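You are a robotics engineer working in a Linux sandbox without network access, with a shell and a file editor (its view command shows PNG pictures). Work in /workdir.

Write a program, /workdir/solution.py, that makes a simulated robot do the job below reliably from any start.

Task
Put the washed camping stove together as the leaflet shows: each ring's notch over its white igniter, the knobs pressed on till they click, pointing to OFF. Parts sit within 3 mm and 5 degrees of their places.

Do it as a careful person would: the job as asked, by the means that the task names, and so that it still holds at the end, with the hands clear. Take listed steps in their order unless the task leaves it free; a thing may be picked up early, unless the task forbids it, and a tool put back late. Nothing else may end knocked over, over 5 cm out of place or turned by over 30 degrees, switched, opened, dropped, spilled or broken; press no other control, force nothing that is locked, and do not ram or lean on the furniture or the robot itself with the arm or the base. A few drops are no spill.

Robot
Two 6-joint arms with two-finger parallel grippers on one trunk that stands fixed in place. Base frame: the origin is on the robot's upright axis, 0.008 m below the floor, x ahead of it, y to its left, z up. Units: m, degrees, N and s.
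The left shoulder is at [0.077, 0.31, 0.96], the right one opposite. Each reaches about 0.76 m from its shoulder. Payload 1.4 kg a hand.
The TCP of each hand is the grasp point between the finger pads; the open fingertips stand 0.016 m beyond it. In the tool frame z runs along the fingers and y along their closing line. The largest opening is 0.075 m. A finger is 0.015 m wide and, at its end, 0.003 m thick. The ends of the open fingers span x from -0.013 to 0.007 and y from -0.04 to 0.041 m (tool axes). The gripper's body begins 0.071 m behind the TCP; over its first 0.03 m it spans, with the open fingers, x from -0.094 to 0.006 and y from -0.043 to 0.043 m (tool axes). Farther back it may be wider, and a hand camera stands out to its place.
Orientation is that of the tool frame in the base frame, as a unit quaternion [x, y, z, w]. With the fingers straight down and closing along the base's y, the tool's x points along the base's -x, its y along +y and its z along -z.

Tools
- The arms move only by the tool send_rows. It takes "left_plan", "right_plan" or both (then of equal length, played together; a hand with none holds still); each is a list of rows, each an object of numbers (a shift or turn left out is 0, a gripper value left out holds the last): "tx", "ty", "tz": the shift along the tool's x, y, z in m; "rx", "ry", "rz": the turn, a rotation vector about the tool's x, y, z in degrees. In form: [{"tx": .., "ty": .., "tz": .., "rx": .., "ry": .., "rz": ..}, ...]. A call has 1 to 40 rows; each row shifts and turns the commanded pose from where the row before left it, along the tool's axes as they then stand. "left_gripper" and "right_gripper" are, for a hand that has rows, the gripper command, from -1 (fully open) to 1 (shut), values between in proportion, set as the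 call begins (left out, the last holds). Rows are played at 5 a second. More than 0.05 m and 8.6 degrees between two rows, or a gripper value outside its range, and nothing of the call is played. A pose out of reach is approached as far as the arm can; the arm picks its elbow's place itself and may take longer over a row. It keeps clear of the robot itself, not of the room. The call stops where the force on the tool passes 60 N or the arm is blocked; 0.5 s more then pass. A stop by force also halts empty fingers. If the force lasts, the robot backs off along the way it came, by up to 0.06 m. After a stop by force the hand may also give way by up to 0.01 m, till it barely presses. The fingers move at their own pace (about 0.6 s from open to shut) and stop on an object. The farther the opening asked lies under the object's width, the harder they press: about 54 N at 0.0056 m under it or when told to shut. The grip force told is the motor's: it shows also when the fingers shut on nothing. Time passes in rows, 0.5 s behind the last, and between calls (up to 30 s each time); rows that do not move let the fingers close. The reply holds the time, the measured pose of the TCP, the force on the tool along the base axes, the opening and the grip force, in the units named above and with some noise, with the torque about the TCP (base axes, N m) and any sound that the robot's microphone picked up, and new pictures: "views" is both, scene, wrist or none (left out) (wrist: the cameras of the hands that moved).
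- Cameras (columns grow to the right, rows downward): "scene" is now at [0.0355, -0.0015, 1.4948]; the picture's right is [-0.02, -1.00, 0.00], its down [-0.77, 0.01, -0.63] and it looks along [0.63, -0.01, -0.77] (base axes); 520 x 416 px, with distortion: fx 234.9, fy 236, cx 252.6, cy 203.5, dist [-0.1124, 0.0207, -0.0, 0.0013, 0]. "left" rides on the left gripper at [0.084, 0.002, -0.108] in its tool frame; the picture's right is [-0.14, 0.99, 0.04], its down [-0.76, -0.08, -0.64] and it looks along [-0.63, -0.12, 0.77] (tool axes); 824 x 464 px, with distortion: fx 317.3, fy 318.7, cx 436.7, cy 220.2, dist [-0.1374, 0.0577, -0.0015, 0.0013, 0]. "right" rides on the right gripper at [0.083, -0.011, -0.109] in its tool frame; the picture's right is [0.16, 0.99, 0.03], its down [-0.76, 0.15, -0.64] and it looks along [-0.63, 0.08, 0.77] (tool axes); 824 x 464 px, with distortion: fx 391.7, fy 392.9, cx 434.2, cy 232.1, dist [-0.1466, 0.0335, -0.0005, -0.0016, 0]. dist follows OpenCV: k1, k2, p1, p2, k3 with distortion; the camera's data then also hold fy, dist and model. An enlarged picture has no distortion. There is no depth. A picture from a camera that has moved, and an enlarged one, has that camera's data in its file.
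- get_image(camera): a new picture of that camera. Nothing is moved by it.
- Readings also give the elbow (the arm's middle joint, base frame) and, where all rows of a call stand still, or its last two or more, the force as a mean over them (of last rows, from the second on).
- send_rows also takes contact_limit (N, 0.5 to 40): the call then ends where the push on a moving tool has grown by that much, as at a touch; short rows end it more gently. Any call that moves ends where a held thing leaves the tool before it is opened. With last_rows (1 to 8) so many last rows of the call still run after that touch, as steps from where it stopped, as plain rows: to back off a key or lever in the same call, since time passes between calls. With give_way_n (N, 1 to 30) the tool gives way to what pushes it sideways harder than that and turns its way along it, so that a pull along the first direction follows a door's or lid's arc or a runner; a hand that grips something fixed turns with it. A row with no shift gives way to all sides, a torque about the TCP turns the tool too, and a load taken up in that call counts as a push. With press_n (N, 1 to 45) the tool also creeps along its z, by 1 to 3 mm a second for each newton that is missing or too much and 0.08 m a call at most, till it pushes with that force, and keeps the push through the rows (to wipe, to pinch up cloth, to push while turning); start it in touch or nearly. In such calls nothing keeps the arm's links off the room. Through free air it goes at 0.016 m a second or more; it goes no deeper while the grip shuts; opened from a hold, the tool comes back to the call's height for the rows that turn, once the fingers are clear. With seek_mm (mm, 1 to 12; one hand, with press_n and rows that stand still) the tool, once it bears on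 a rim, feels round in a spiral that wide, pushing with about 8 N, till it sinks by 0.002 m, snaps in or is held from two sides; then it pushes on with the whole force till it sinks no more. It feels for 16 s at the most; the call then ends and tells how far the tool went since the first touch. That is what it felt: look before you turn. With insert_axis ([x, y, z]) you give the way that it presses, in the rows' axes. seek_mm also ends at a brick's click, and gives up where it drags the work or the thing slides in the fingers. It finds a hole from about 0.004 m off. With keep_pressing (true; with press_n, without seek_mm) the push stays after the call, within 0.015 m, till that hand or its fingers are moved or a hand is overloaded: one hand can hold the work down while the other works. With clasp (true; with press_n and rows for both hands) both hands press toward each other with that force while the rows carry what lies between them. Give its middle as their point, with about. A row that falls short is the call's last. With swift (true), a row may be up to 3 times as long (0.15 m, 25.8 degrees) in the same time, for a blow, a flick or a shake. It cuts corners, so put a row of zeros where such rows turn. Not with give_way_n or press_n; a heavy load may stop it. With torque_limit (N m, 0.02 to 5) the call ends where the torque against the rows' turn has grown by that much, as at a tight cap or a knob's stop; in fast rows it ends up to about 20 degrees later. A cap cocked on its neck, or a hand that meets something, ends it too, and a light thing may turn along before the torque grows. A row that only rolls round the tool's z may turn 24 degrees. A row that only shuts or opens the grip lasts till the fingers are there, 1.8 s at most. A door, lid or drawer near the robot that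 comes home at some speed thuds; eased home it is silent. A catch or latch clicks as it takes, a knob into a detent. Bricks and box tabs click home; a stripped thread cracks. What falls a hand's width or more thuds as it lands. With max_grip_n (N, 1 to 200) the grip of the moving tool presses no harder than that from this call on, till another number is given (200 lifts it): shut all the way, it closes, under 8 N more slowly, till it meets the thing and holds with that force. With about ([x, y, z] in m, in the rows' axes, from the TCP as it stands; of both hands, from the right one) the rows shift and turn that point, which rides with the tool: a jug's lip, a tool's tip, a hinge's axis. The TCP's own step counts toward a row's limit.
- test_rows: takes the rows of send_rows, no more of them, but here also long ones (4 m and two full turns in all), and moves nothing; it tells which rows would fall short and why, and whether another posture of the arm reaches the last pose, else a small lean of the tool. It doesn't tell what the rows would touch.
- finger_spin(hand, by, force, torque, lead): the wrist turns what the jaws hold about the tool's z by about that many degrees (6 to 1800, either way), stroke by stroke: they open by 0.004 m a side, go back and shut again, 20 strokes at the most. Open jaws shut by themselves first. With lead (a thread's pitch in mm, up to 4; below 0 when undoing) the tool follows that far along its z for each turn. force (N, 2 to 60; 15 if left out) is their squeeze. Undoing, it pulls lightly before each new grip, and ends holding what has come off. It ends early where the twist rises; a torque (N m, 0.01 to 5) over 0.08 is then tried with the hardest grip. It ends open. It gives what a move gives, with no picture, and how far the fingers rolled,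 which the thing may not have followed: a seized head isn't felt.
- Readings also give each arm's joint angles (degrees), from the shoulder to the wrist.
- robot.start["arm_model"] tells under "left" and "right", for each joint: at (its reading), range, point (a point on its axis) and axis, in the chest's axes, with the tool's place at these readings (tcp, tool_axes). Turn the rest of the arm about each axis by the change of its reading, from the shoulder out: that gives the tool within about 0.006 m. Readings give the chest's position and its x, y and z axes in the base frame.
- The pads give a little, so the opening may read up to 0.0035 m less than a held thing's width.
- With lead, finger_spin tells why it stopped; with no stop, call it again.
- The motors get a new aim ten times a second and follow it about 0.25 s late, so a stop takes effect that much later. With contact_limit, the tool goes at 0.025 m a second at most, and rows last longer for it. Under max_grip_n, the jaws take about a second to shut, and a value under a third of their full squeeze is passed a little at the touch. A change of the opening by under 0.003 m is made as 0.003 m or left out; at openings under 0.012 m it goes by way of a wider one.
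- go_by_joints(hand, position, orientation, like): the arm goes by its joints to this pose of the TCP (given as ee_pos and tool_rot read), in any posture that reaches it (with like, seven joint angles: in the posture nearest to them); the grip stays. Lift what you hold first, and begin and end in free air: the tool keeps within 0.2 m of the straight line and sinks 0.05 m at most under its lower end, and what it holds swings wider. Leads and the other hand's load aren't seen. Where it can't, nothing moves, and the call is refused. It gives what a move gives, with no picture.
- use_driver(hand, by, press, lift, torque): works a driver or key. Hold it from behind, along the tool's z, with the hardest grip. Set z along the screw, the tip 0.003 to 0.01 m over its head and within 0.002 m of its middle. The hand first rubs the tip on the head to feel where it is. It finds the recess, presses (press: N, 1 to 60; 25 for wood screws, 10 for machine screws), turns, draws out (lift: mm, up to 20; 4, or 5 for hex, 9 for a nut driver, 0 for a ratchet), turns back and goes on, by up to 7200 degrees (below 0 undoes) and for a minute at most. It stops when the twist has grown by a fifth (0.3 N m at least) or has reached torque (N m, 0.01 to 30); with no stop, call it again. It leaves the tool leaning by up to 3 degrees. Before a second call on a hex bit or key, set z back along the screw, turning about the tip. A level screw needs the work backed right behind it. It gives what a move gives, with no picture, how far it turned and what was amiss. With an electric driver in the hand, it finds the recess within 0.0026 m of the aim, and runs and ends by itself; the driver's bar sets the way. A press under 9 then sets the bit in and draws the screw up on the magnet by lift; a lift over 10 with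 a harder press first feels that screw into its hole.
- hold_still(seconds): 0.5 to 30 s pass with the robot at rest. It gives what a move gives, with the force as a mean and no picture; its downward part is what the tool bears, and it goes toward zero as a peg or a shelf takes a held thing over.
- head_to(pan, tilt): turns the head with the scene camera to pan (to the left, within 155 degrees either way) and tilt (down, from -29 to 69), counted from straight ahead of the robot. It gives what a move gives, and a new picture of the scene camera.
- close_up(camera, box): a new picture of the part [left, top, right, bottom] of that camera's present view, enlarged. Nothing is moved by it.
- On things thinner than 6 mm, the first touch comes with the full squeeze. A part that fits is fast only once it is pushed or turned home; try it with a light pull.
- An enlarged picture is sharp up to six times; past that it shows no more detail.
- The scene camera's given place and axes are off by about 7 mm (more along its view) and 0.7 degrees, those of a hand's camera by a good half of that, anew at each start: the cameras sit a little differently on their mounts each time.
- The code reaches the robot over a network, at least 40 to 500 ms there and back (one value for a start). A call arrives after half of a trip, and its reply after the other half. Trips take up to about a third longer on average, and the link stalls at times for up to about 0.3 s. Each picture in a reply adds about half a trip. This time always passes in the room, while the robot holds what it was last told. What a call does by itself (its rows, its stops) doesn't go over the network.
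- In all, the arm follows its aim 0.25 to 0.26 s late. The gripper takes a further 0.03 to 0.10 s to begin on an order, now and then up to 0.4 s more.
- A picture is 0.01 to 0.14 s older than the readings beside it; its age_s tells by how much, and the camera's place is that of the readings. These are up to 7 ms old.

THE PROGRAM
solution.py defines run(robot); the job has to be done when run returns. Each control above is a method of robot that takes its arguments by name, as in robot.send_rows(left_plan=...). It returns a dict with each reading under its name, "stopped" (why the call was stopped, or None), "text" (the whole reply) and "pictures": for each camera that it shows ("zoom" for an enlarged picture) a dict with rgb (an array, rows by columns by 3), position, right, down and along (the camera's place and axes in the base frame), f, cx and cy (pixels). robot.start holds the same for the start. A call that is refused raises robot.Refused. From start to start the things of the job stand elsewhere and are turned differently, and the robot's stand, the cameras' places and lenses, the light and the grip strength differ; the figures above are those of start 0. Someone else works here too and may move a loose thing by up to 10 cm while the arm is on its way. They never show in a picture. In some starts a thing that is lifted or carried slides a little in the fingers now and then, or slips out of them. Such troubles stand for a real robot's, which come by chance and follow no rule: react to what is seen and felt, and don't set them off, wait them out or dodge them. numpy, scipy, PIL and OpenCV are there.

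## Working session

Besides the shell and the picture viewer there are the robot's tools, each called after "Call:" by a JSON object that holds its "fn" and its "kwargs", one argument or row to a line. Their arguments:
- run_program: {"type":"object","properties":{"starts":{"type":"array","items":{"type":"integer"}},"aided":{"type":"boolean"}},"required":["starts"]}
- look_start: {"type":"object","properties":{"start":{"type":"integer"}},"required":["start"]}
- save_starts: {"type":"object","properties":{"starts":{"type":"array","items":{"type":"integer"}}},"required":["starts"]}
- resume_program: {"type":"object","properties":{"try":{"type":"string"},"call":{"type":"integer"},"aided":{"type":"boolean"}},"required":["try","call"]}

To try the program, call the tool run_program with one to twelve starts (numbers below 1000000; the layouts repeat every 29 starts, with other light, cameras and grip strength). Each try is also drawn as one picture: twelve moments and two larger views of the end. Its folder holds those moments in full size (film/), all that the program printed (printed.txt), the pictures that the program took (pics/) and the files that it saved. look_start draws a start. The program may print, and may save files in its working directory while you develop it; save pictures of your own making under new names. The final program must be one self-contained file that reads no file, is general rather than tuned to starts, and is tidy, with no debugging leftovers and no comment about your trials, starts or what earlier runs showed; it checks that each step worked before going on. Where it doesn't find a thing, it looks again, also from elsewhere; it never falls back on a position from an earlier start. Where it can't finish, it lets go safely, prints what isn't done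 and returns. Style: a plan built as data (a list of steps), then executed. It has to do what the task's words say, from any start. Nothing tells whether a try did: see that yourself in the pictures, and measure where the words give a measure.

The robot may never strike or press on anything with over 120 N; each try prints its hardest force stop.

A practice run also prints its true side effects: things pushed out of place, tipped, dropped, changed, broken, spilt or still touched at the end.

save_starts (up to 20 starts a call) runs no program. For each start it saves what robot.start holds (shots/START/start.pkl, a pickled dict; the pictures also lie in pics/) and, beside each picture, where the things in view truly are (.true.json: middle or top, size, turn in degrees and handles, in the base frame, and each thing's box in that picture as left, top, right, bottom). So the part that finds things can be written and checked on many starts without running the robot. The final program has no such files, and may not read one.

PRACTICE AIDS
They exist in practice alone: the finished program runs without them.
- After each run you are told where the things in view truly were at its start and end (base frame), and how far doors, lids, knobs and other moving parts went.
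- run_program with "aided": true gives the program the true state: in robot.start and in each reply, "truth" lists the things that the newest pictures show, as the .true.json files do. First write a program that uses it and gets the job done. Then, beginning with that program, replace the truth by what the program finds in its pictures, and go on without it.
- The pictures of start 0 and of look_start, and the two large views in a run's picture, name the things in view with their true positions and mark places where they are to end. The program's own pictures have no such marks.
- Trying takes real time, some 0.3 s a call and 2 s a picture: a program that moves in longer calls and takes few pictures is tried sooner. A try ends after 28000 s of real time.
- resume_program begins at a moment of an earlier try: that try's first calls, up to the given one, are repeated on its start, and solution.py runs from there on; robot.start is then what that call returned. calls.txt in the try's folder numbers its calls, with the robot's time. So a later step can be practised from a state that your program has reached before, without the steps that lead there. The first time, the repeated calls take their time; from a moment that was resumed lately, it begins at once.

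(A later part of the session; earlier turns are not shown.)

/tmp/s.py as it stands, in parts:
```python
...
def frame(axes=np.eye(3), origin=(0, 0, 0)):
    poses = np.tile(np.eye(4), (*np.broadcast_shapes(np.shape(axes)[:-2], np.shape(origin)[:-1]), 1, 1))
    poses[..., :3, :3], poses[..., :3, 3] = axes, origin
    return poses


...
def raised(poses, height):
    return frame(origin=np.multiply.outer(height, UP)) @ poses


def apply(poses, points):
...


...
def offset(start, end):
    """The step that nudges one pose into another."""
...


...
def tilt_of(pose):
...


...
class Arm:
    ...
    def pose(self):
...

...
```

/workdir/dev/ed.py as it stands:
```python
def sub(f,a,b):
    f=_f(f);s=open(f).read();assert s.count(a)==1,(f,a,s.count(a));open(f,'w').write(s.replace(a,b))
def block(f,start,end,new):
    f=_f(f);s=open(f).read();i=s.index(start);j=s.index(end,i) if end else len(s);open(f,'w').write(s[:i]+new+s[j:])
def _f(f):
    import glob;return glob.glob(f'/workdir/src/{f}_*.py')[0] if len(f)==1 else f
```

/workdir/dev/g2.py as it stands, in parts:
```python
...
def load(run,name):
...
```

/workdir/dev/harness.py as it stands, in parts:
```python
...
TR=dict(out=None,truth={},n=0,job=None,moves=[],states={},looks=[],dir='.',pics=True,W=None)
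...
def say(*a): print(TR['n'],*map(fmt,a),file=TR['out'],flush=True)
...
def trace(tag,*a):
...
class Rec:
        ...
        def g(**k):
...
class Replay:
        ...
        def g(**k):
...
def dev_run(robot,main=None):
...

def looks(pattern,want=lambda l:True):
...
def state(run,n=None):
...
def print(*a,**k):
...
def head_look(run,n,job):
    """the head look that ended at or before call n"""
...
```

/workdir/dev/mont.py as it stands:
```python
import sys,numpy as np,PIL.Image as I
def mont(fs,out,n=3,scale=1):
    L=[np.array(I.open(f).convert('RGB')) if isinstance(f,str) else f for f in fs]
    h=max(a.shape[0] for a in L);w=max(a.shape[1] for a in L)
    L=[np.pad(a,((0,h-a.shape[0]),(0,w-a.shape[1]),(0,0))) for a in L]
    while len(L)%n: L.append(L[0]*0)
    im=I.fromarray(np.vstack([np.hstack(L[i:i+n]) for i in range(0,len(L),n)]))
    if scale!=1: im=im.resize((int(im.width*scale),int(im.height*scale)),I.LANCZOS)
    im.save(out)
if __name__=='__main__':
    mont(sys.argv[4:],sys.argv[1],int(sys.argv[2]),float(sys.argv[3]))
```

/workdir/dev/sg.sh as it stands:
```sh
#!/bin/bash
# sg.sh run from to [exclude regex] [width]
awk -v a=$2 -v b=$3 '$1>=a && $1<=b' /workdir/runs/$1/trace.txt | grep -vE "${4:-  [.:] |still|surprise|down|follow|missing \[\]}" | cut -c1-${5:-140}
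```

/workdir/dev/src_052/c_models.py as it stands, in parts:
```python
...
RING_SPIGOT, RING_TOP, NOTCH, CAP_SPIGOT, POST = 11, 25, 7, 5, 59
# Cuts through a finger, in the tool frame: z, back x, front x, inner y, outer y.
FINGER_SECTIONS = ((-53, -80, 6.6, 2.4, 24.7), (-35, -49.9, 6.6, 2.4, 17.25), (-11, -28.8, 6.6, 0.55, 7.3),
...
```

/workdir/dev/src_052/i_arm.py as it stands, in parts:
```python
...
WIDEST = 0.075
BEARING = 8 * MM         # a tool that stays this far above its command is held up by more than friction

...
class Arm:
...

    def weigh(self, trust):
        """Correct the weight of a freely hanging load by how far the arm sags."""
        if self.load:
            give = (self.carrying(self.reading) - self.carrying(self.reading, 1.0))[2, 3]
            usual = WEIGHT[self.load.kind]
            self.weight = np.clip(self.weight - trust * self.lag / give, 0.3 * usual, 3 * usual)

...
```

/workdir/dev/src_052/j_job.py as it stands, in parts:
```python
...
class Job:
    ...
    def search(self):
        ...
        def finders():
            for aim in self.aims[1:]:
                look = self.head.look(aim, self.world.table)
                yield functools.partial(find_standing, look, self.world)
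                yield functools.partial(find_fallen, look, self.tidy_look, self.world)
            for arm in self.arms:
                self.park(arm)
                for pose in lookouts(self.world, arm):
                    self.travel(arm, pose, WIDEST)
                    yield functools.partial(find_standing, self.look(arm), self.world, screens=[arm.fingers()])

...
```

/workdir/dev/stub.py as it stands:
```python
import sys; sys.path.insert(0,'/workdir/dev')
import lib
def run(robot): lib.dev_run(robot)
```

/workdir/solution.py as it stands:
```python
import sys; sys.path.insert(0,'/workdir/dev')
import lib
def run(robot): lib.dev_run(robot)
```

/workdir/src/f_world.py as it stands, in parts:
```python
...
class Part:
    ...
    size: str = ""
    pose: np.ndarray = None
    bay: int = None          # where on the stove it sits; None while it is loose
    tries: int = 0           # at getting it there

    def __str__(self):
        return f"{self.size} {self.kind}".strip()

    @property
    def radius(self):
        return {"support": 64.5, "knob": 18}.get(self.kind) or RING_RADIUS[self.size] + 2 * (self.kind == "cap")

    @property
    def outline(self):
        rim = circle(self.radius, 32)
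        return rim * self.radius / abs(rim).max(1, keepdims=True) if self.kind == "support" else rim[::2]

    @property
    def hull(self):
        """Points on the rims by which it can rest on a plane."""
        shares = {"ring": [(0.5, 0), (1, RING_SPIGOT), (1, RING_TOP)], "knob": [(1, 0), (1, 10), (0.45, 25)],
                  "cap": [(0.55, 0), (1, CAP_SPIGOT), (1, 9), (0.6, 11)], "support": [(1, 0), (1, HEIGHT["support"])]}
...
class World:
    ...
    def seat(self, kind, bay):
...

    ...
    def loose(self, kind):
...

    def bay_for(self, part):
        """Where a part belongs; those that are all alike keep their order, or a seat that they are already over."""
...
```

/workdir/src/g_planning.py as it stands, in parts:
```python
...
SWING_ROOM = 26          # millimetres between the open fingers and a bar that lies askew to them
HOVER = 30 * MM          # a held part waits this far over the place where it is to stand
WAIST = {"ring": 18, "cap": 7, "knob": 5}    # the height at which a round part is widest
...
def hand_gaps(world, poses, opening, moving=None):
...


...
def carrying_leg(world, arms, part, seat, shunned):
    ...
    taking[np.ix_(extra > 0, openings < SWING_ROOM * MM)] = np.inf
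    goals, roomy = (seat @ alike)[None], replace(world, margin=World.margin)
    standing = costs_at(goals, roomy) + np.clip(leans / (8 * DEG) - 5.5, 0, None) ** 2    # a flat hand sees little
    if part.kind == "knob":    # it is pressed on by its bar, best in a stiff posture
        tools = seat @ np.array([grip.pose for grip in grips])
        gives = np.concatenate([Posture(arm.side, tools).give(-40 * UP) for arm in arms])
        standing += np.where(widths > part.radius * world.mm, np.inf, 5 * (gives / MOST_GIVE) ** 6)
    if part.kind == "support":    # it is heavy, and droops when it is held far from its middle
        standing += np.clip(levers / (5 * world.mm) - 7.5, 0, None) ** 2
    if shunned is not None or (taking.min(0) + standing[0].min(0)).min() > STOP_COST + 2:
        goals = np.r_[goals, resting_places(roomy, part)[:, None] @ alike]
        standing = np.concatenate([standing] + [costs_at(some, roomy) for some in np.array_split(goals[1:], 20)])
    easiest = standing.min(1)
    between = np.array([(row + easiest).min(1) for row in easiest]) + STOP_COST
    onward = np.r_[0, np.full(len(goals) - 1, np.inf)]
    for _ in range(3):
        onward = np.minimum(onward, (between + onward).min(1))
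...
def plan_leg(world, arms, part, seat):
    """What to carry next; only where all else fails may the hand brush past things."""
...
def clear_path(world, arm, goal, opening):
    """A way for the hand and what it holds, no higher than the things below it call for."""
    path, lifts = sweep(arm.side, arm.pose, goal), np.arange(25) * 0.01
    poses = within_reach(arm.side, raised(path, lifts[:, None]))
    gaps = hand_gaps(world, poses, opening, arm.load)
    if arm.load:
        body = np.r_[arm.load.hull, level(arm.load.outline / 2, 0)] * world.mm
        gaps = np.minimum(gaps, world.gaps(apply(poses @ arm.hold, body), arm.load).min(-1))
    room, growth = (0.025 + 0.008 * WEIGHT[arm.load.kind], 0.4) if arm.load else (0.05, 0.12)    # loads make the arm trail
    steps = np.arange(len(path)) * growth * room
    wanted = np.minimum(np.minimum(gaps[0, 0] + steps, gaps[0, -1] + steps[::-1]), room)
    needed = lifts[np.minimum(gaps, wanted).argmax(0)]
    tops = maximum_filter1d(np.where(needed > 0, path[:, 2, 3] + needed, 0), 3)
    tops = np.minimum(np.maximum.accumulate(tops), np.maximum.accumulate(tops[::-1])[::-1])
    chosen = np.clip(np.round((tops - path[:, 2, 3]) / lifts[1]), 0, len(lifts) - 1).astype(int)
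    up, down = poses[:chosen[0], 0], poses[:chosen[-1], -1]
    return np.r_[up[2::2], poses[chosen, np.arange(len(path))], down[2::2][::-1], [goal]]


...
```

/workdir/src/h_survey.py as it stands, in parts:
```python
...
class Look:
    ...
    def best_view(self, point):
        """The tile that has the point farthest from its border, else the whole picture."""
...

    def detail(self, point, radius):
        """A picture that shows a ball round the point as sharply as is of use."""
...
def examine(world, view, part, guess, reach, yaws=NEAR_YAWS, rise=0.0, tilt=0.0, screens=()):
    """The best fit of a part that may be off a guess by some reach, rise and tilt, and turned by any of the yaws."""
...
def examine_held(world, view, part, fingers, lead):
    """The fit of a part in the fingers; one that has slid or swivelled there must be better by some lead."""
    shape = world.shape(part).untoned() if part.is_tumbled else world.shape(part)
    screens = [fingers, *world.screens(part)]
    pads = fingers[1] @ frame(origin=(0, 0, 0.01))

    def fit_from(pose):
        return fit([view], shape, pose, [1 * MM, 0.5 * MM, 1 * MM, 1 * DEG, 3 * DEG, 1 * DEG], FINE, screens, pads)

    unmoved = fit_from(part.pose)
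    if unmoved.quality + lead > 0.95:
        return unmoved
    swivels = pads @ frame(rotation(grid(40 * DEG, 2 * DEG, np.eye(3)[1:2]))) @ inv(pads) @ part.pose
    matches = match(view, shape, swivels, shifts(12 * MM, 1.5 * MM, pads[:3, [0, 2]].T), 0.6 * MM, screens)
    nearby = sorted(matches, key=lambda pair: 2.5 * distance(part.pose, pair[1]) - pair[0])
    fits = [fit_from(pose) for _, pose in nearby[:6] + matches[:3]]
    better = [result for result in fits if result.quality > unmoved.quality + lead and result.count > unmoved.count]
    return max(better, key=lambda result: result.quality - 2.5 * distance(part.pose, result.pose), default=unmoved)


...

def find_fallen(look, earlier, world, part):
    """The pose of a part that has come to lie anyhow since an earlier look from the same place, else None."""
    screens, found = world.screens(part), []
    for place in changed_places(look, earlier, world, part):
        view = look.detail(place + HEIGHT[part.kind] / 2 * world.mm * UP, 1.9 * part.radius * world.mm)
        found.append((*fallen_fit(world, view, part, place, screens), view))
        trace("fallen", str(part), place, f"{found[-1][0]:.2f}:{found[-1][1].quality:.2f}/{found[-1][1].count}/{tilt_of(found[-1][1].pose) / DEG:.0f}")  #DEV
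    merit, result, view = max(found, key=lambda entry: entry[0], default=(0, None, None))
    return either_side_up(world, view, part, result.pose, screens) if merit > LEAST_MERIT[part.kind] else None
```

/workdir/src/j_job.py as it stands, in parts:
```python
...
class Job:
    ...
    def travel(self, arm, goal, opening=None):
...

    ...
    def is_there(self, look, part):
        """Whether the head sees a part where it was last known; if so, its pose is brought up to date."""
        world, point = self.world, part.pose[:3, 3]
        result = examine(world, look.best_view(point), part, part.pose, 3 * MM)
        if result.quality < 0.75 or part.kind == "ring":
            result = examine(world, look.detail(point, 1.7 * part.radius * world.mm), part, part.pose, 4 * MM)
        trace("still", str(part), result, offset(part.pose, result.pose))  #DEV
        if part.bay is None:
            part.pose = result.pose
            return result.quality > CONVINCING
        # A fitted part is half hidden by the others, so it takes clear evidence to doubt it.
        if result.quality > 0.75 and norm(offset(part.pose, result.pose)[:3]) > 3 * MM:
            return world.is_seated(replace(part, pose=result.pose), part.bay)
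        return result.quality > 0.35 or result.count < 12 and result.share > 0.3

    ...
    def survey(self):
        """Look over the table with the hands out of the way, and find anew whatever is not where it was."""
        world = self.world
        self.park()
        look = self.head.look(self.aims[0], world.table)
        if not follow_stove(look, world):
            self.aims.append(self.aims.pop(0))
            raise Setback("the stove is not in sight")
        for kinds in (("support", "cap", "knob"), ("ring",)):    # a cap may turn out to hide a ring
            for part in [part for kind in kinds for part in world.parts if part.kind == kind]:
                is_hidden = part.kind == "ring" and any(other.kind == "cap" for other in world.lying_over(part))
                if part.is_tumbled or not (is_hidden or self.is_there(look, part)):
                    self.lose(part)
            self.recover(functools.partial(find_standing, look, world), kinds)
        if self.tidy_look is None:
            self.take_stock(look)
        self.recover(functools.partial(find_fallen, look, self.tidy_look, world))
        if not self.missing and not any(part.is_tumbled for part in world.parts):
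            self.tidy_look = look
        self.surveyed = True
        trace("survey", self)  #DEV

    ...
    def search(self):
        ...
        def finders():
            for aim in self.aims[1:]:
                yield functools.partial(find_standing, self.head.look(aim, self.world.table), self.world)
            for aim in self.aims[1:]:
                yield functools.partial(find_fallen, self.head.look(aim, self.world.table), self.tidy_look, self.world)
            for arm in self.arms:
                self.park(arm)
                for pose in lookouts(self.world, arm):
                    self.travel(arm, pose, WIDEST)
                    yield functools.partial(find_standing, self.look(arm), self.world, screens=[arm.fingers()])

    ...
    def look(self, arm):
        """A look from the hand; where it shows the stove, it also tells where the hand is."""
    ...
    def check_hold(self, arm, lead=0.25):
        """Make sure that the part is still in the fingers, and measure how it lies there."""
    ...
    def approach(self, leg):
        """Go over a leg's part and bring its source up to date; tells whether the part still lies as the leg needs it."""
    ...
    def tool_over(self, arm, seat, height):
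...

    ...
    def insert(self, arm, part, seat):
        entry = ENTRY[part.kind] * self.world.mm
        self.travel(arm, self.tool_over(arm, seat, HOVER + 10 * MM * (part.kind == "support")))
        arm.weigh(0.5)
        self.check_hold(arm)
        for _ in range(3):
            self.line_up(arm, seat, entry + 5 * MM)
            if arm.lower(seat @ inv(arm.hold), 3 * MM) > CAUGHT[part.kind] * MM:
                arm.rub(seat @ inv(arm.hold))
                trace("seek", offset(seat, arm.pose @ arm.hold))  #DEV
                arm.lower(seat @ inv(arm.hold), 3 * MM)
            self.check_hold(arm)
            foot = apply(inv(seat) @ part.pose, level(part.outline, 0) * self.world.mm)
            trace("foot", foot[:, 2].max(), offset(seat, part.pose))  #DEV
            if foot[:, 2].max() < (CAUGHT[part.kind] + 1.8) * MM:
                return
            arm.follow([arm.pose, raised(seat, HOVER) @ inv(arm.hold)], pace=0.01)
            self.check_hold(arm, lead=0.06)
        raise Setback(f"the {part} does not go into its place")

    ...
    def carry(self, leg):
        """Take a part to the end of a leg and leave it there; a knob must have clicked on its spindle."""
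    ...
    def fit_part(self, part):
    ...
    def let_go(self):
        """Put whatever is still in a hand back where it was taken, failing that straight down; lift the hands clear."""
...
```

View /tmp/m.png

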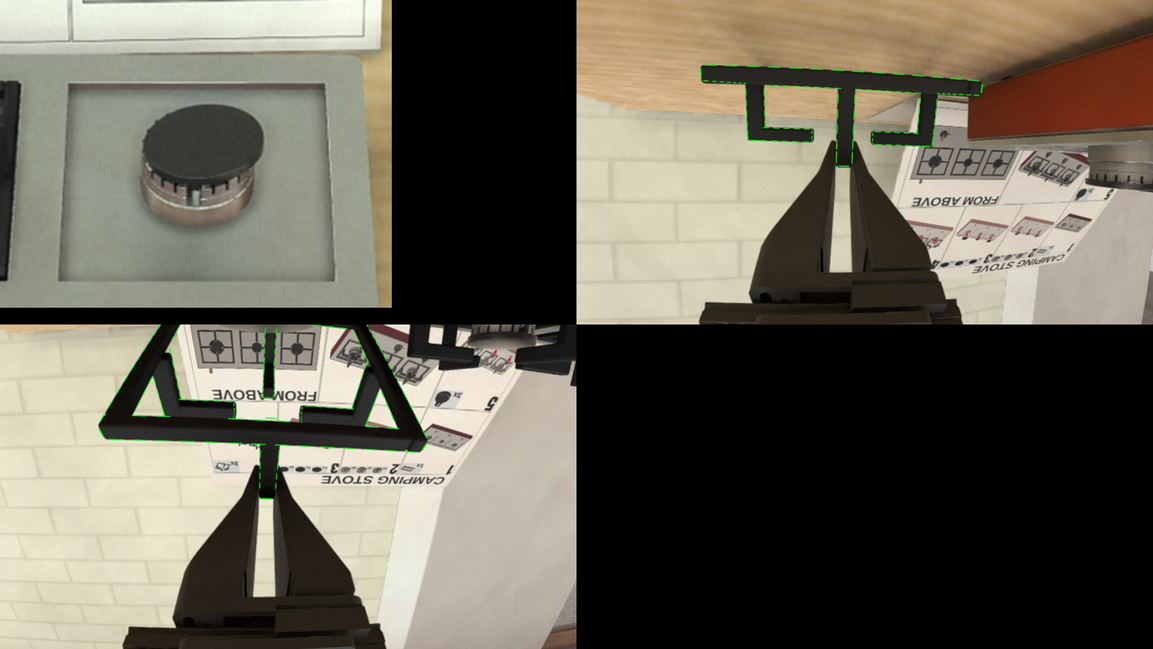

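```bash
cd /workdir/dev; sed -n 1,58p harness.py | cut -c1-260
```

```text
# exec'd after the sources: tracing, recording, replay
import traceback
TR=dict(out=None,truth={},n=0,job=None,moves=[],states={},looks=[],dir='.',pics=True,W=None)
def fmt(v):
    if isinstance(v,Fit): return f'[sh {v.share:.2f} q {v.quality:.2f} n {v.count}]'
    if isinstance(v,np.ndarray) and v.shape==(6,): return '('+' '.join(f'{x:.1f}' for x in show(v))+')'
    if isinstance(v,(float,np.floating)): return f'{v:.4g}'
    if isinstance(v,Arm): return v.name[0].upper()
    if isinstance(v,Leg): return f'{v.arm.name} lean {np.arccos(-v.grip.pose[2,2])/DEG:.0f} w {v.grip.width*1e3:.1f} open {v.grip.opening*1e3:.0f} head {np.arctan2(-v.grip.pose[0,1],v.grip.pose[1,1])/DEG:.0f} from {v.source[:2,3]} to {v.goal[:2,3]} last {v.las
    return str(v)
def say(*a): print(TR['n'],*map(fmt,a),file=TR['out'],flush=True)
def vs_truth(w,part,pose):
    if TR['W'] is None: return ''
    P=TR['W']@inv(w.stove)@pose;c=apply(P,[0,0,HEIGHT[part.kind]/2*w.mm])
    T=[t for t in TR['truth'] if t['name'].split()[-1]==part.kind]
    if not T: return ''
    t=min(T,key=lambda t:norm(t['centre']-c))
    return f"truth-est {((t['centre']-c)*1e3).round(1)} yaw {wrapped(t['yaw']-yaw_of(P)/DEG,360/SYMMETRY[part.kind]) if part.kind!='cap' else 0:.1f} tilt {t['tilt']}/{tilt_of(P)/DEG:.1f}"
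def snap(tag,view,items,screens):
    if TR['pics']: cv2.imwrite(f"{TR['dir']}/o{TR['n']:03d}_{tag}.jpg",overlay(view,items,screens=screens)[...,::-1])
def bare(k):
    o=Look.__new__(Look);o.whole,*o.tiles=[copy.copy(v) for v in k.views]
    for v in o.views: v.cache={}
    return o
def keep_state(tag=''):
    j=TR['job'];strip=lambda o:{k:(v if k!='tidy_look' else bare(v) if v and tag=='SETBACK' else None) for k,v in o.__dict__.items() if k not in('robot','views','details','arms','head')}
    TR['states'][TR['n']]=pickle.dumps((strip(j),strip(j.head),[strip(a) for a in j.arms],TR['W'],TR.get('s')))
def resumed_job(robot,at=None):
    d,n=at or open('/workdir/dev/resume.txt').read().split();S=pickle.load(open(glob.glob(f'/workdir/runs/{d}')[0]+'/states.pkl','rb'))
    a,b,c,TR['W'],TR['s']=pickle.loads(S[int(n)])
    def mk(C,d,**k): o=C.__new__(C);o.__dict__.update(d,**k);return o
    TR['job']=mk(Job,a,head=mk(Head,b,robot=robot,views=[],details=[]),arms=[mk(Arm,x,robot=robot) for x in c]);return TR['job']
def trace(tag,*a):
    if tag in('leg','survey','SETBACK','scale'): keep_state(tag)
    if tag=='send':
        arm,n,opt,r=a;TR['moves'].append((TR['n'],arm.name,arm.command,arm.reading,str(arm.load),arm.force,list(opt)))
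        snd=[l for l in r['text'].splitlines() if 'sound' in l.lower() or 'hear' in l.lower()]
        say('  .',arm,n,'lag',offset(arm.reading,arm.command),'F',arm.force.round(0),'w',arm.width,opt or '',r['stopped'] or '',snd or '')
    elif tag=='stove':
        say(tag,*a[:3])
        if a[1].share<.8 or TR.get('all'): snap(tag,a[3][0],[(TR['job'].world.shape(),a[1].pose)],a[4])
    elif tag=='scale':
        say(tag,a[0].world.scale,TR.get('s'))
    elif tag=='survey':
        w=a[0].world
        for p in w.parts: say('  :',str(p),p.pose[:3,3],p.bay,vs_truth(w,p,p.pose))
        say('missing',[str(p) for p in a[0].missing])
    elif tag in('spot','hold'):
        job,arm,part,r,views=a;w=job.world
        say(tag,str(part),r,'moved',offset(part.pose if tag=='spot' else arm.pose@arm.hold,r.pose),vs_truth(w,part,r.pose))
        snap(tag,views[-1],[(w.shape(part),r.pose)],[arm.fingers()])
        TR['looks'].append(dict(n=TR['n'],tag=tag,kind=part.kind,size=part.size,view={k:v for k,v in views[-1].__dict__.items() if k not in('rgb','cache')},pose=r.pose,guess=part.pose,truth=TR['truth'],W=TR['W'],stove=w.stove,scale=w.scale,sizes=w.sizes,tool=a
    else: say(tag,*a)
def heed(o):
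    if o.get('truth'):
        TR['truth']=o['truth'];W,s=true_stove(o['truth'])
        if W is not None and TR['W'] is None: TR['W'],TR['s']=W,s
class Rec:
```

```bash
cd /workdir/dev; cat > q3.py <<'E'
from lib import *
import lib
for d in sorted(glob.glob('/workdir/runs/0[45][1-4]_*')):
    if not os.path.exists(d+'/looks.pkl') or d.split('/')[-1][:3] not in('044','051','052','054'): continue
    L=pickle.load(open(d+'/looks.pkl','rb'));M=pickle.load(open(d+'/moves.pkl','rb'));out=[];cur=[]
    for l in L+[dict(tag='spot',kind='x')]:
        if l['tag']=='hold' and l['kind']=='support': cur.append(l)
        elif cur:
            h0=inv(cur[0]['tool'])@cur[0]['guess'];g=inv(h0);s=cur[0]['scale']
            lean=np.arccos(-g[2,2])/DEG;tip=apply(g,np.array([6.8,0,15.7])*MM)/MM
            dr=[offset(h0,inv(c['tool'])@c['pose'])[4]/DEG for c in cur]
            F=[-m[5][2] for m in M if cur[0]['n']<m[0]<=cur[min(2,len(cur)-1)]['n']]
            out.append(f"L{lean:.0f} r{norm(tip[:2])/s:.0f} z{tip[2]/s:.0f} F{np.mean(F) if F else 0:.0f} {dr[0]:.0f}>{max(dr):.0f}");cur=[]
    if any(float(o.split('>')[1])>3 for o in out): print(d.split('/')[-1],f'{s:.2f}',' | '.join(out))
    else: print(d.split('/')[-1][9:],'ok',' '.join(o.split()[3] for o in out),end='; ')
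E
python q3.py
```

```text
0 ok F2 F3 F0 F2; 20 ok F4 F3 F2; 044_start3 1.05 L34 r32 z33 F4 -0>1 | L45 r31 z32 F3 -0>-0 | L65 r56 z31 F0 0>0 | L65 r28 z33 F3 -0>5
30 ok F5 F5 F4; 5 ok F10 F0 F0 F0 F0 F0 F0 F0 F0 F0 F0 F0 F0 F0 F0 F0; 52 ok F3 F3 F3; 044_start55 1.00 L50 r40 z32 F2 -0>-0 | L55 r40 z32 F0 -0>-0 | L45 r30 z35 F2 -0>-0 | L34 r33 z32 F3 0>4 | L34 r34 z32 F3 0>0
57 ok F5 F4 F0 F5; 051_start32 1.05 L34 r34 z33 F7 -0>-0 | L45 r30 z34 F6 0>0 | L65 r47 z33 F5 7>31 | L55 r35 z33 F5 0>0 | L60 r28 z33 F4 -0>0
051_start34 1.08 L27 r34 z33 F6 -0>-0 | L60 r29 z32 F8 1>16 | L55 r30 z32 F6 -0>0 | L55 r34 z34 F7 12>48 | L56 r29 z32 F8 1>17 | L50 r35 z33 F7 12>50 | L45 r34 z41 F5 8>20 | L34 r34 z32 F0 -1>-1 | L34 r33 z33 F8 -1>-0
35 ok F4 F3 F2; 051_start39 0.96 L15 r37 z31 F4 -0>9 | L27 r35 z32 F0 -0>-0 | L55 r57 z33 F0 0>0 | L40 r31 z32 F3 0>0 | L27 r36 z29 F4 -0>0
46 ok F3 F3 F0 F3; 50 ok ; 53 ok F3 F2 F0 F3; 56 ok F5 F5 F4; 052_start50 1.05 L41 r31 z33 F6 -0>-0 | L45 r30 z32 F5 -0>-0 | L60 r28 z31 F0 -1>-1 | L60 r33 z34 F0 7>7 | L50 r31 z32 F6 -1>4
58 ok F3 F4 F0 F3; 59 ok F4 F3 F3; 60 ok F3 F2 F0 F2; 62 ok F5 F6 F5; 052_start65 1.07 L20 r37 z32 F1 -0>0 | L34 r33 z33 F1 0>21 | L45 r30 z33 F1 -0>3 | L40 r33 z31 F1 0>0
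66 ok F2 F2 F0 F2; 052_start67 1.07 L15 r36 z33 F10 5>8 | L27 r34 z31 F9 3>49 | L20 r35 z33 F9 1>3 | L40 r33 z32 F8 8>28
69 ok F6 F6 F6; 71 ok F1 F2 F2; 79 ok F7 F6 F8; 81 ok F1 F1 F1; 70 ok F3 F3 F2; 72 ok F1 F2 F1; 73 ok F3 F4 F2; 74 ok F4 F4 F4; 76 ok F4 F5 F5; 77 ok F3 F3 F3 F3; 78 ok F5 F5 F5; 80 ok F3 F3 F3; 054_start83 1.02 L15 r36 z32 F4 -0>4 | L34 r32 z32 F4 -0>4 | L40 r33 z32 F4 -0>-0
054_start84 1.00 L34 r33 z31 F5 0>0 | L55 r29 z33 F4 0>5 | L56 r47 z32 F5 13>51
86 ok F4 F3 F3; 94 ok F2 F3 F3; 
```

```bash
cd /workdir/dev; cat > q4.py <<'E'
from lib import *
import lib,time
def test(run,n,ns=None,kinds=('cap',)):
    j=state(run,ns or n);w=j.world;k=head_look(run,n,j);out=[]
    for p in w.parts:
        if p.kind in kinds and p.bay is not None:
            v=k.detail(p.pose[:3,3],1.7*p.radius*w.mm);t=time.time()
            a=examine(w,v,p,p.pose,4*MM)
            if a.quality<.75:
                b=examine(w,v,p,raised(p.pose,3*MM),9*MM,tilt=15*DEG)
                out.append(f'{p.size[:1]} {a.quality:.2f}/{a.count} {b.quality:.2f}/{b.count} t{tilt_of(b.pose)/DEG:.0f}')
    return out
print(test('054_start84',690,648))
for d in sorted(glob.glob('/workdir/runs/05[124]_*')):
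    r=os.path.basename(d);S=sorted(pickle.load(open(d+'/states.pkl','rb')));o=test(r,S[-1])
    if o: print(r[9:],o)
E
time python q4.py
```

```text
['m 0.69/34 0.70/36 t1', 'l 0.26/18 0.74/53 t11']
32 ['l 0.66/33 0.70/37 t3']
34 ['l 0.67/34 0.71/41 t2']
35 ['l 0.68/33 0.64/34 t2']
39 ['l 0.73/36 0.66/33 t2']
46 ['m 0.70/35 0.70/38 t1', 'l 0.68/36 0.67/35 t2']
53 ['l 0.64/32 0.76/42 t3']
56 ['l 0.68/31 0.80/44 t2']
50 ['l 0.63/32 0.77/41 t2']
58 ['l 0.69/33 0.76/39 t3']
59 ['l 0.68/32 0.68/36 t2']
60 ['l 0.70/34 0.73/42 t2']
62 ['m 0.73/31 0.76/39 t1', 'l 0.68/33 0.75/42 t2']
65 ['l 0.65/26 0.73/38 t2']
66 ['l 0.69/33 0.75/39 t2']
71 ['m 0.72/35 0.69/35 t1', 'l 0.64/31 0.72/41 t2']
79 ['l 0.62/28 0.68/34 t2']
70 ['l 0.56/26 0.71/41 t3']
73 ['l 0.74/40 0.75/40 t1']
84 ['m 0.68/34 0.69/33 t1']
94 ['l 0.65/29 0.69/37 t3']
real	0m10.611s
user	0m9.437s
sys	0m0.261s
```

```bash
cd /workdir/dev; python - <<'E'
from ed import *
sub('j','''        result = examine(world, look.best_view(point), part, part.pose, 3 * MM)
        if result.quality < 0.75 or part.kind == "ring":
            result = examine(world, look.detail(point, 1.7 * part.radius * world.mm), part, part.pose, 4 * MM)
        trace("still", str(part), result, offset(part.pose, result.pose))  #DEV
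''','''        result = examine(world, look.best_view(point), part, part.pose, 3 * MM)
        if result.quality < 0.75 or part.kind == "ring":
            view = look.detail(point, 1.7 * part.radius * world.mm)
            result = examine(world, view, part, part.pose, 4 * MM)
            if result.quality < 0.75 and part.bay is not None:
                askew = examine(world, view, part, raised(part.pose, 4 * MM), 9 * MM, tilt=15 * DEG)
                if askew.quality > max(CONVINCING, result.quality + 0.15) and tilt_of(askew.pose) > 6 * DEG:
                    part.bay, result = None, askew
        trace("still", str(part), result, offset(part.pose, result.pose))  #DEV
''')
sub('j','''                if part.is_tumbled or not (is_hidden or self.is_there(look, part)):''','''                if tilt_of(part.pose) > 25 * DEG or not (is_hidden or self.is_there(look, part)):''')
sub('j','''        self.travel(arm, self.tool_over(arm, seat, HOVER + 10 * MM * (part.kind == "support")))
        arm.weigh(0.5)
        self.check_hold(arm)
''','''        for height in [HOVER + DROOP_ROOM] * arm.may_droop + [HOVER + 10 * MM * (part.kind == "support")]:
            self.travel(arm, self.tool_over(arm, seat, height))
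            arm.weigh(0.5)
            self.check_hold(arm)
''')
sub('i','''    def weigh(self, trust):''','''    @property
    def may_droop(self):
        """Whether the load's weight twists it nearly as hard as the pads can hold."""
        return bool(self.weight * norm(apply(inv(self.hold), PADS)[:2]) > SAFE_TWIST)

    def weigh(self, trust):''')
sub('i','''BEARING = 8''','''SAFE_TWIST = 0.18        # newton metres about the closing line
BEARING = 8''')
sub('c','''# Cuts through a finger''','''PADS = (0, 0, 10 * MM)    # where the fingers bear on what they hold, in the tool frame
# Cuts through a finger''')
sub('h','frame(origin=(0, 0, 0.01))','frame(origin=PADS)')
sub('g','''HOVER = 30 * MM ''','''DROOP_ROOM = 70 * MM     # kept under a heavy part that may swivel down in the fingers
HOVER = 30 * MM ''')
sub('g','''        standing += np.clip(levers / (5 * world.mm) - 7.5, 0, None) ** 2''','''        standing += 3 * np.clip(levers / (5 * world.mm) - 7.2, 0, None) ** 2''')
sub('g','''    room, growth = (0.025 + 0.008 * WEIGHT[arm.load.kind], 0.4) if arm.load else (0.05, 0.12)    # loads make the arm trail
''','''        room, growth = 0.025 + max(0.008 * WEIGHT[arm.load.kind], DROOP_ROOM * arm.may_droop), 0.4
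''')
sub('g','''    gaps = hand_gaps(world, poses, opening, arm.load)
    if arm.load:''','''    gaps, room, growth = hand_gaps(world, poses, opening, arm.load), 0.05, 0.12
    if arm.load:''')
sub('h','''def find_fallen(look, earlier, world, part):
    """The pose of a part that has come to lie anyhow since an earlier look from the same place, else None."""''','''def find_fallen(look, earlier, world, part, doubt=0.0):
    """The pose of a part that has come to lie anyhow since an earlier look, else None."""''')
sub('h','if merit > LEAST_MERIT[part.kind] else None','if merit > LEAST_MERIT[part.kind] + doubt else None')
sub('j','''                yield functools.partial(find_fallen, self.head.look(aim, self.world.table), self.tidy_look, self.world)
''','''                look = self.head.look(aim, self.world.table)
                yield functools.partial(find_fallen, look, self.tidy_look, self.world, doubt=0.2)
''')
E
cd ..; dev/sg.sh 054_start72 143 275 "  \. .*[0-9} ]  +$|still|surprise|follow|missing \[\]|stove [LR]|margin|  : |down|lead|news|fallen|notch" 150 | head -50
```

```text
143 leg small ring 1 right lean 133 w 36.9 open 49 head -180 from [ 0.42 -0.06] to [0.44 0.06] last False
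145 spot small ring [sh 0.86 q 0.71 n 85] moved (0.4 0.2 -0.1 0.8 -0.3 -4.2) truth-est [-2.   1.5 -0.4] yaw 122.4 tilt 180/178.7
147 spot small ring [sh 0.86 q 0.80 n 69] moved (3.9 3.6 -0.5 0.0 -0.1 1.1) truth-est [-5.9 -2.2  0.1] yaw 120.1 tilt 180/178.6
161 width 0.0355 0.03694
163   . R 4 lag (2.2 2.5 4.4 0.4 -0.8 0.1) F [-0.  0. -1.] w 0  stopped in row 4 (right hand): the held thing left the tool; the commanded pose is now
163 SETBACK the right arm stopped in row 4 (right hand): the held thing left the tool; the commanded pose is now the measured one
179 leg small ring 1 right lean 133 w 36.9 open 49 head -180 from [ 0.42 -0.06] to [0.44 0.06] last False
181 spot small ring [sh 0.90 q 0.82 n 89] moved (1.2 0.0 -0.9 -0.1 -0.7 -2.8) truth-est [-1.1  3.2  5.3] yaw 158.9 tilt 180/178.4
183 spot small ring [sh 0.87 q 0.83 n 69] moved (3.3 -0.6 -0.3 0.2 0.9 5.6) truth-est [-4.1  3.7  5.6] yaw 108.8 tilt 180/179.2
200 width 0.0357 0.03694
204 hold small ring [sh 0.79 q 0.88 n 49] moved (0.6 -0.1 1.2 -0.3 -1.4 -0.0) truth-est [-4.8  2.   0.9] yaw -55.0 tilt 180/179.5
204 rose 0.02953
205   . R 43 lag (26.9 113.1 19.2 -107.9 42.5 119.0) F [ 0.  1. -1.] w 0  stopped in row 6 (right hand): the held thing left the tool; the commanded p
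205 SETBACK the right arm stopped in row 6 (right hand): the held thing left the tool; the commanded pose is now the measured one
221 leg small ring 1 right lean 133 w 36.9 open 49 head -180 from [ 0.43 -0.06] to [0.44 0.06] last False
223 spot small ring [sh 0.83 q 0.84 n 82] moved (1.5 1.2 -0.9 0.2 -1.4 4.2) truth-est [-3.   0.2  0.3] yaw 132.3 tilt 180/177.6
225 spot small ring [sh 0.84 q 0.88 n 67] moved (3.3 1.9 -0.3 0.1 1.6 1.9) truth-est [-5.9 -1.7  0.6] yaw 66.2 tilt 180/178.9
236 SETBACK something holds the right hand back
252 leg small ring 1 right lean 133 w 36.9 open 49 head -180 from [ 0.43 -0.06] to [0.44 0.06] last False
254 spot small ring [sh 0.85 q 0.82 n 84] moved (0.8 0.8 -0.2 -0.3 -3.1 -10.0) truth-est [-2.5  0.6 -0.2] yaw 136.9 tilt 180/177.3
256 spot small ring [sh 0.86 q 0.86 n 68] moved (3.2 0.5 -0.6 0.4 2.5 -7.8) truth-est [-5.2  0.1  0.4] yaw 7.9 tilt 180/179.3
270 width 0.0355 0.03694
274 hold small ring [sh 0.67 q 0.69 n 43] moved (1.5 -0.6 -0.7 1.4 4.2 0.1) truth-est [-0.9  0.7  1.4] yaw 0.0 tilt 180/174.3
274 rose 0.02766
```

```bash
cd /workdir; echo "054_start84 667" > dev/resume.txt; cp dev/stub.py solution.py
```

```text
(no output)
```

Call:
{"fn": "resume_program", "kwargs": {
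  "try": "054_start84",
  "call": 667,
  "aided": true
}}

```text
start 84: the program ran to its end; ended at 1270 s after 298 calls; force stops 0; side effects: none; picture: runs/055_start84/film.png
truly, at the start (base frame, m): medium burner ring middle [0.421, 0.028, 0.744], turned 84.0 degrees; medium burner cap middle [0.582, -0.278, 0.737], turned 3.0 degrees; pan support middle [0.412, 0.574, 0.754], turned 164.0 degrees; small burner ring middle [0.441, -0.036, 0.744], turned 79.0 degrees; small burner cap middle [0.405, 0.325, 0.737], turned -161.0 degrees; pan support middle [0.641, 0.615, 0.754], turned -14.0 degrees; large burner ring middle [0.458, -0.171, 0.744], turned 75.0 degrees; large burner cap middle [0.429, 0.119, 0.737], turned -91.0 degrees; pan support middle [0.762, -0.124, 0.754], turned 106.0 degrees; stove knob middle [0.409, 0.38, 0.744], turned -117.0 degrees; stove knob middle [0.447, 0.227, 0.744], turned 169.0 degrees; stove knob middle [0.569, -0.154, 0.744], turned 88.0 degrees; camping stove middle [0.63, 0.214, 0.769], turned -85.0 degrees
truly, at the end (base frame, m): medium burner ring middle [0.638, 0.371, 0.798], turned -84.0 degrees; medium burner cap middle [0.638, 0.371, 0.81], turned 84.0 degrees; pan support middle [0.653, 0.216, 0.806], turned -175.0 degrees; small burner ring middle [0.653, 0.217, 0.798], turned -84.0 degrees; small burner cap middle [0.652, 0.217, 0.81], turned 114.0 degrees; pan support middle [0.639, 0.371, 0.806], turned 5.0 degrees; large burner ring middle [0.667, 0.062, 0.798], turned -88.0 degrees; large burner cap middle [0.667, 0.062, 0.81], turned -157.0 degrees; pan support middle [0.666, 0.062, 0.806], turned 95.0 degrees; stove knob middle [0.519, 0.359, 0.805], turned -84.0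 degrees; stove knob middle [0.533, 0.205, 0.805], turned -85.0 degrees; stove knob middle [0.548, 0.051, 0.805], turned -85.0 degrees
The stove is put together.
cpu 23
```

```bash
cd /workdir; dev/sg.sh 055_start84 0 420 "  \. |still (kn|su|sm|me)|surprise|follow|missing \[\]|stove [LR]|margin|  : |down|lead|news|notch|width|knob|rose" 150 | head -60
```

```text
13 still large cap [sh 0.97 q 0.89 n 34] (1.1 0.6 -0.0 -0.0 0.0 0.0)
14 leg support 2 right lean 50 w 7.5 open 20 head -0 from [ 0.75 -0.13] to [ 0.7  -0.13] last False
17 spot support [sh 0.97 q 0.92 n 166] moved (-1.1 0.3 1.4 0.1 0.0 -0.0) truth-est [ 1.6  1.4 -1.1] yaw 0.7 tilt 0/0.1
19 spot support [sh 0.95 q 0.90 n 177] moved (-4.5 0.5 3.2 0.0 -0.2 0.2) truth-est [ 6.2  0.9 -4.3] yaw 0.4 tilt 0/0.4
33 hold support [sh 0.85 q 0.79 n 145] moved (1.0 0.2 -1.1 -0.0 -0.1 -0.3) truth-est [ 5.6 -0.2 -2.5] yaw -0.3 tilt 0/0.5
47 spot support [sh 0.94 q 0.90 n 176] moved (0.6 1.0 1.2 0.2 -0.0 0.1) truth-est [ 2.   1.5 -0.9] yaw 0.5 tilt 0/0.2
47 leg support 2 right lean 60 w 7.5 open 20 head -0 from [ 0.7  -0.12] to [0.68 0.06] last True
50 spot support [sh 0.93 q 0.90 n 176] moved (0.8 0.7 -0.2 -0.0 0.1 0.0) truth-est [ 1.1  0.8 -0.7] yaw 0.5 tilt 0/0.2
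52 spot support [sh 0.88 q 0.83 n 145] moved (-0.6 -1.2 0.6 -0.1 -0.1 0.0) truth-est [ 1.8  2.  -1.3] yaw 0.5 tilt 0/0.2
62 hold support [sh 0.73 q 0.67 n 118] moved (-0.2 0.0 0.1 -0.2 0.1 -0.3) truth-est [1.5 1.2 1. ] yaw 0.7 tilt 0/0.4
64 hold support [sh 0.74 q 0.68 n 120] moved (-0.0 -0.0 -0.1 -0.0 0.0 -0.0) truth-est [ 7.3  0.6 -4.7] yaw -0.2 tilt 0/0.2
66 hold support [sh 0.69 q 0.64 n 111] moved (-0.2 -0.0 -0.1 0.0 0.1 0.0) truth-est [ 0.8  0.1 -1.1] yaw 0.0 tilt 0/0.2
75 hold support [sh 0.67 q 0.61 n 98] moved (0.1 0.0 -0.0 -0.0 -0.0 -0.1) truth-est [-2.1  2.4  1. ] yaw 0.9 tilt 0/0.2
85 seek (3.0 -1.1 5.0 1.6 -2.1 -0.4)
88 hold support [sh 0.63 q 0.54 n 78] moved (-1.2 -0.0 -1.3 -0.2 1.6 0.2) truth-est [-2.4  2.2  1.4] yaw 0.4 tilt 1/1.2
88 foot 0.002699 (2.5 -1.1 0.8 1.1 -0.5 -0.4)
94 spot support [sh 0.76 q 0.68 n 111] moved (-1.0 0.5 0.3 0.1 0.1 0.0) truth-est [ 0.9  0.2 -1.1] yaw -0.0 tilt 0/0.1
94 seated support (-1.0 0.5 0.3 0.1 0.1 0.0) True
96 turn large ring -3.413
104 still large cap [sh 0.60 q 0.52 n 25] (1.2 0.4 -0.0 0.0 -0.0 0.0)
146 foot 0.00113 (0.9 -0.0 0.8 0.2 -0.9 0.3)
147 press 8 [-0.4  0.5  6.4] []
148 press 14 [ 3.1  1.7 12.1] ['snap']
162 still large cap [sh 0.60 q 0.52 n 25] (1.1 0.4 -0.0 0.0 -0.0 0.0)
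199 foot 0.001644 (1.1 0.2 1.1 -0.1 -1.6 0.0)
200 press 8 [-1.2 -0.1  5.3] []
201 press 14 [ 2.4  0.5 11.1] ['snap']
215 still large cap [sh 0.60 q 0.52 n 25] (1.1 0.5 -0.0 0.0 0.0 0.0)
282 foot 0.00124 (1.1 -0.1 1.1 -0.1 -0.3 -0.1)
283 press 8 [-1.8  0.4  6.4] []
284 press 14 [-1.1  0.7 11.9] ['snap']
298 still large cap [sh 0.60 q 0.52 n 25] (1.2 0.4 -0.0 0.0 -0.0 0.0)
```

```bash
cd /workdir; grep -E "leg .* cap" runs/054_start84/trace.txt | head -3 | cut -c1-60; n=$(grep -E "leg .* cap" runs/054_start84/trace.txt | head -1 | cut -d' ' -f1); echo "054_start84 $n" > dev/resume.txt; cat > solution.py <<'E'
import sys; sys.path.insert(0,'/workdir/dev')
from lib import *
import lib
def main(robot):
    j=Job(robot);w=j.world;O=[];j.tidy_look=head_look('054_start84',60,j)
    for p,d in zip(w.loose('cap'),[(0,9,0),(-8,-4,0),(9,-5,0)]):
        bay=w.bay_for(p);seat=w.seat('cap',bay)
        for k in range(3):
            leg=plan_leg(w,j.arms,p,seat);j.approach(leg)
            if leg.last: break
            j.carry(leg)
        leg.last=False;leg.goal=frame(origin=np.array(d)*MM)@leg.goal;j.carry(leg);p.pose,p.bay=seat,bay
        j.survey();T=[t for t in TR['truth'] if t['name']==f'{p.size} burner cap'];O.append((str(p),p.bay,p in j.missing,round(tilt_of(p.pose)/DEG),T and T[0]['tilt']))
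        for k in range(3):
            if p.bay is None and p not in j.missing:
                try: j.fit_part(p);O.append('fit')
                except Setback as e: say('SETBACK',e);O.append(str(e));j.let_go()
                j.survey()
    print(O)
def run(robot): lib.dev_run(robot,main)
E
cat dev/resume.txt
```

```text
372 leg small cap 1 left lean 40 w 42.1 open 54 head -0 from
418 leg large cap 2 left lean 45 w 58.1 open 70 head -0 from
474 leg medium cap 0 right lean 20 w 50.1 open 62 head -0 fr
054_start84 372
```

Call:
{"fn": "resume_program", "kwargs": {
  "try": "054_start84",
  "call": 372,
  "aided": true
}}

```text
start 84: the program ran to its end; ended at 1126 s after 482 calls; force stops 0; side effects: none; picture: runs/056_start84/film.png
truly, at the start (base frame, m): medium burner ring middle [0.421, 0.028, 0.744], turned 84.0 degrees; medium burner cap middle [0.582, -0.278, 0.737], turned 3.0 degrees; pan support middle [0.412, 0.574, 0.754], turned 164.0 degrees; small burner ring middle [0.441, -0.036, 0.744], turned 79.0 degrees; small burner cap middle [0.405, 0.325, 0.737], turned -161.0 degrees; pan support middle [0.641, 0.615, 0.754], turned -14.0 degrees; large burner ring middle [0.458, -0.171, 0.744], turned 75.0 degrees; large burner cap middle [0.429, 0.119, 0.737], turned -91.0 degrees; pan support middle [0.762, -0.124, 0.754], turned 106.0 degrees; stove knob middle [0.409, 0.38, 0.744], turned -117.0 degrees; stove knob middle [0.447, 0.227, 0.744], turned 169.0 degrees; stove knob middle [0.569, -0.154, 0.744], turned 88.0 degrees; camping stove middle [0.63, 0.214, 0.769], turned -85.0 degrees
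truly, at the end (base frame, m): medium burner cap middle [0.639, 0.371, 0.81], turned 82.0 degrees; pan support middle [0.412, 0.574, 0.754], turned 164.0 degrees; small burner ring middle [0.653, 0.216, 0.798], turned -85.0 degrees; small burner cap middle [0.655, 0.226, 0.816], turned 114.0 degrees; pan support middle [0.641, 0.615, 0.754], turned -14.0 degrees; large burner ring middle [0.439, 0.015, 0.744], turned -150.0 degrees; large burner cap middle [0.666, 0.061, 0.805], turned -158.0 degrees; pan support middle [0.762, -0.124, 0.754], turned 106.0 degrees; stove knob middle [0.409, 0.38, 0.744], turned -117.0 degrees; stove knob middle [0.447, 0.227, 0.744], turned 169.0 degrees; stove knob middle [0.569, -0.154, 0.744], turned 88.0 degrees
[('small cap', None, False, 180, 0), 'the small ring is not where it was', 'the small ring is not where it was', 'the small cap is not where it was', ('medium cap', 0, False, 0, 0), ('large cap', None, False, 0, 0), 'the large cap is not where it was', 'the large cap is not where it was', 'the large cap is not where it was']
cpu 47
```

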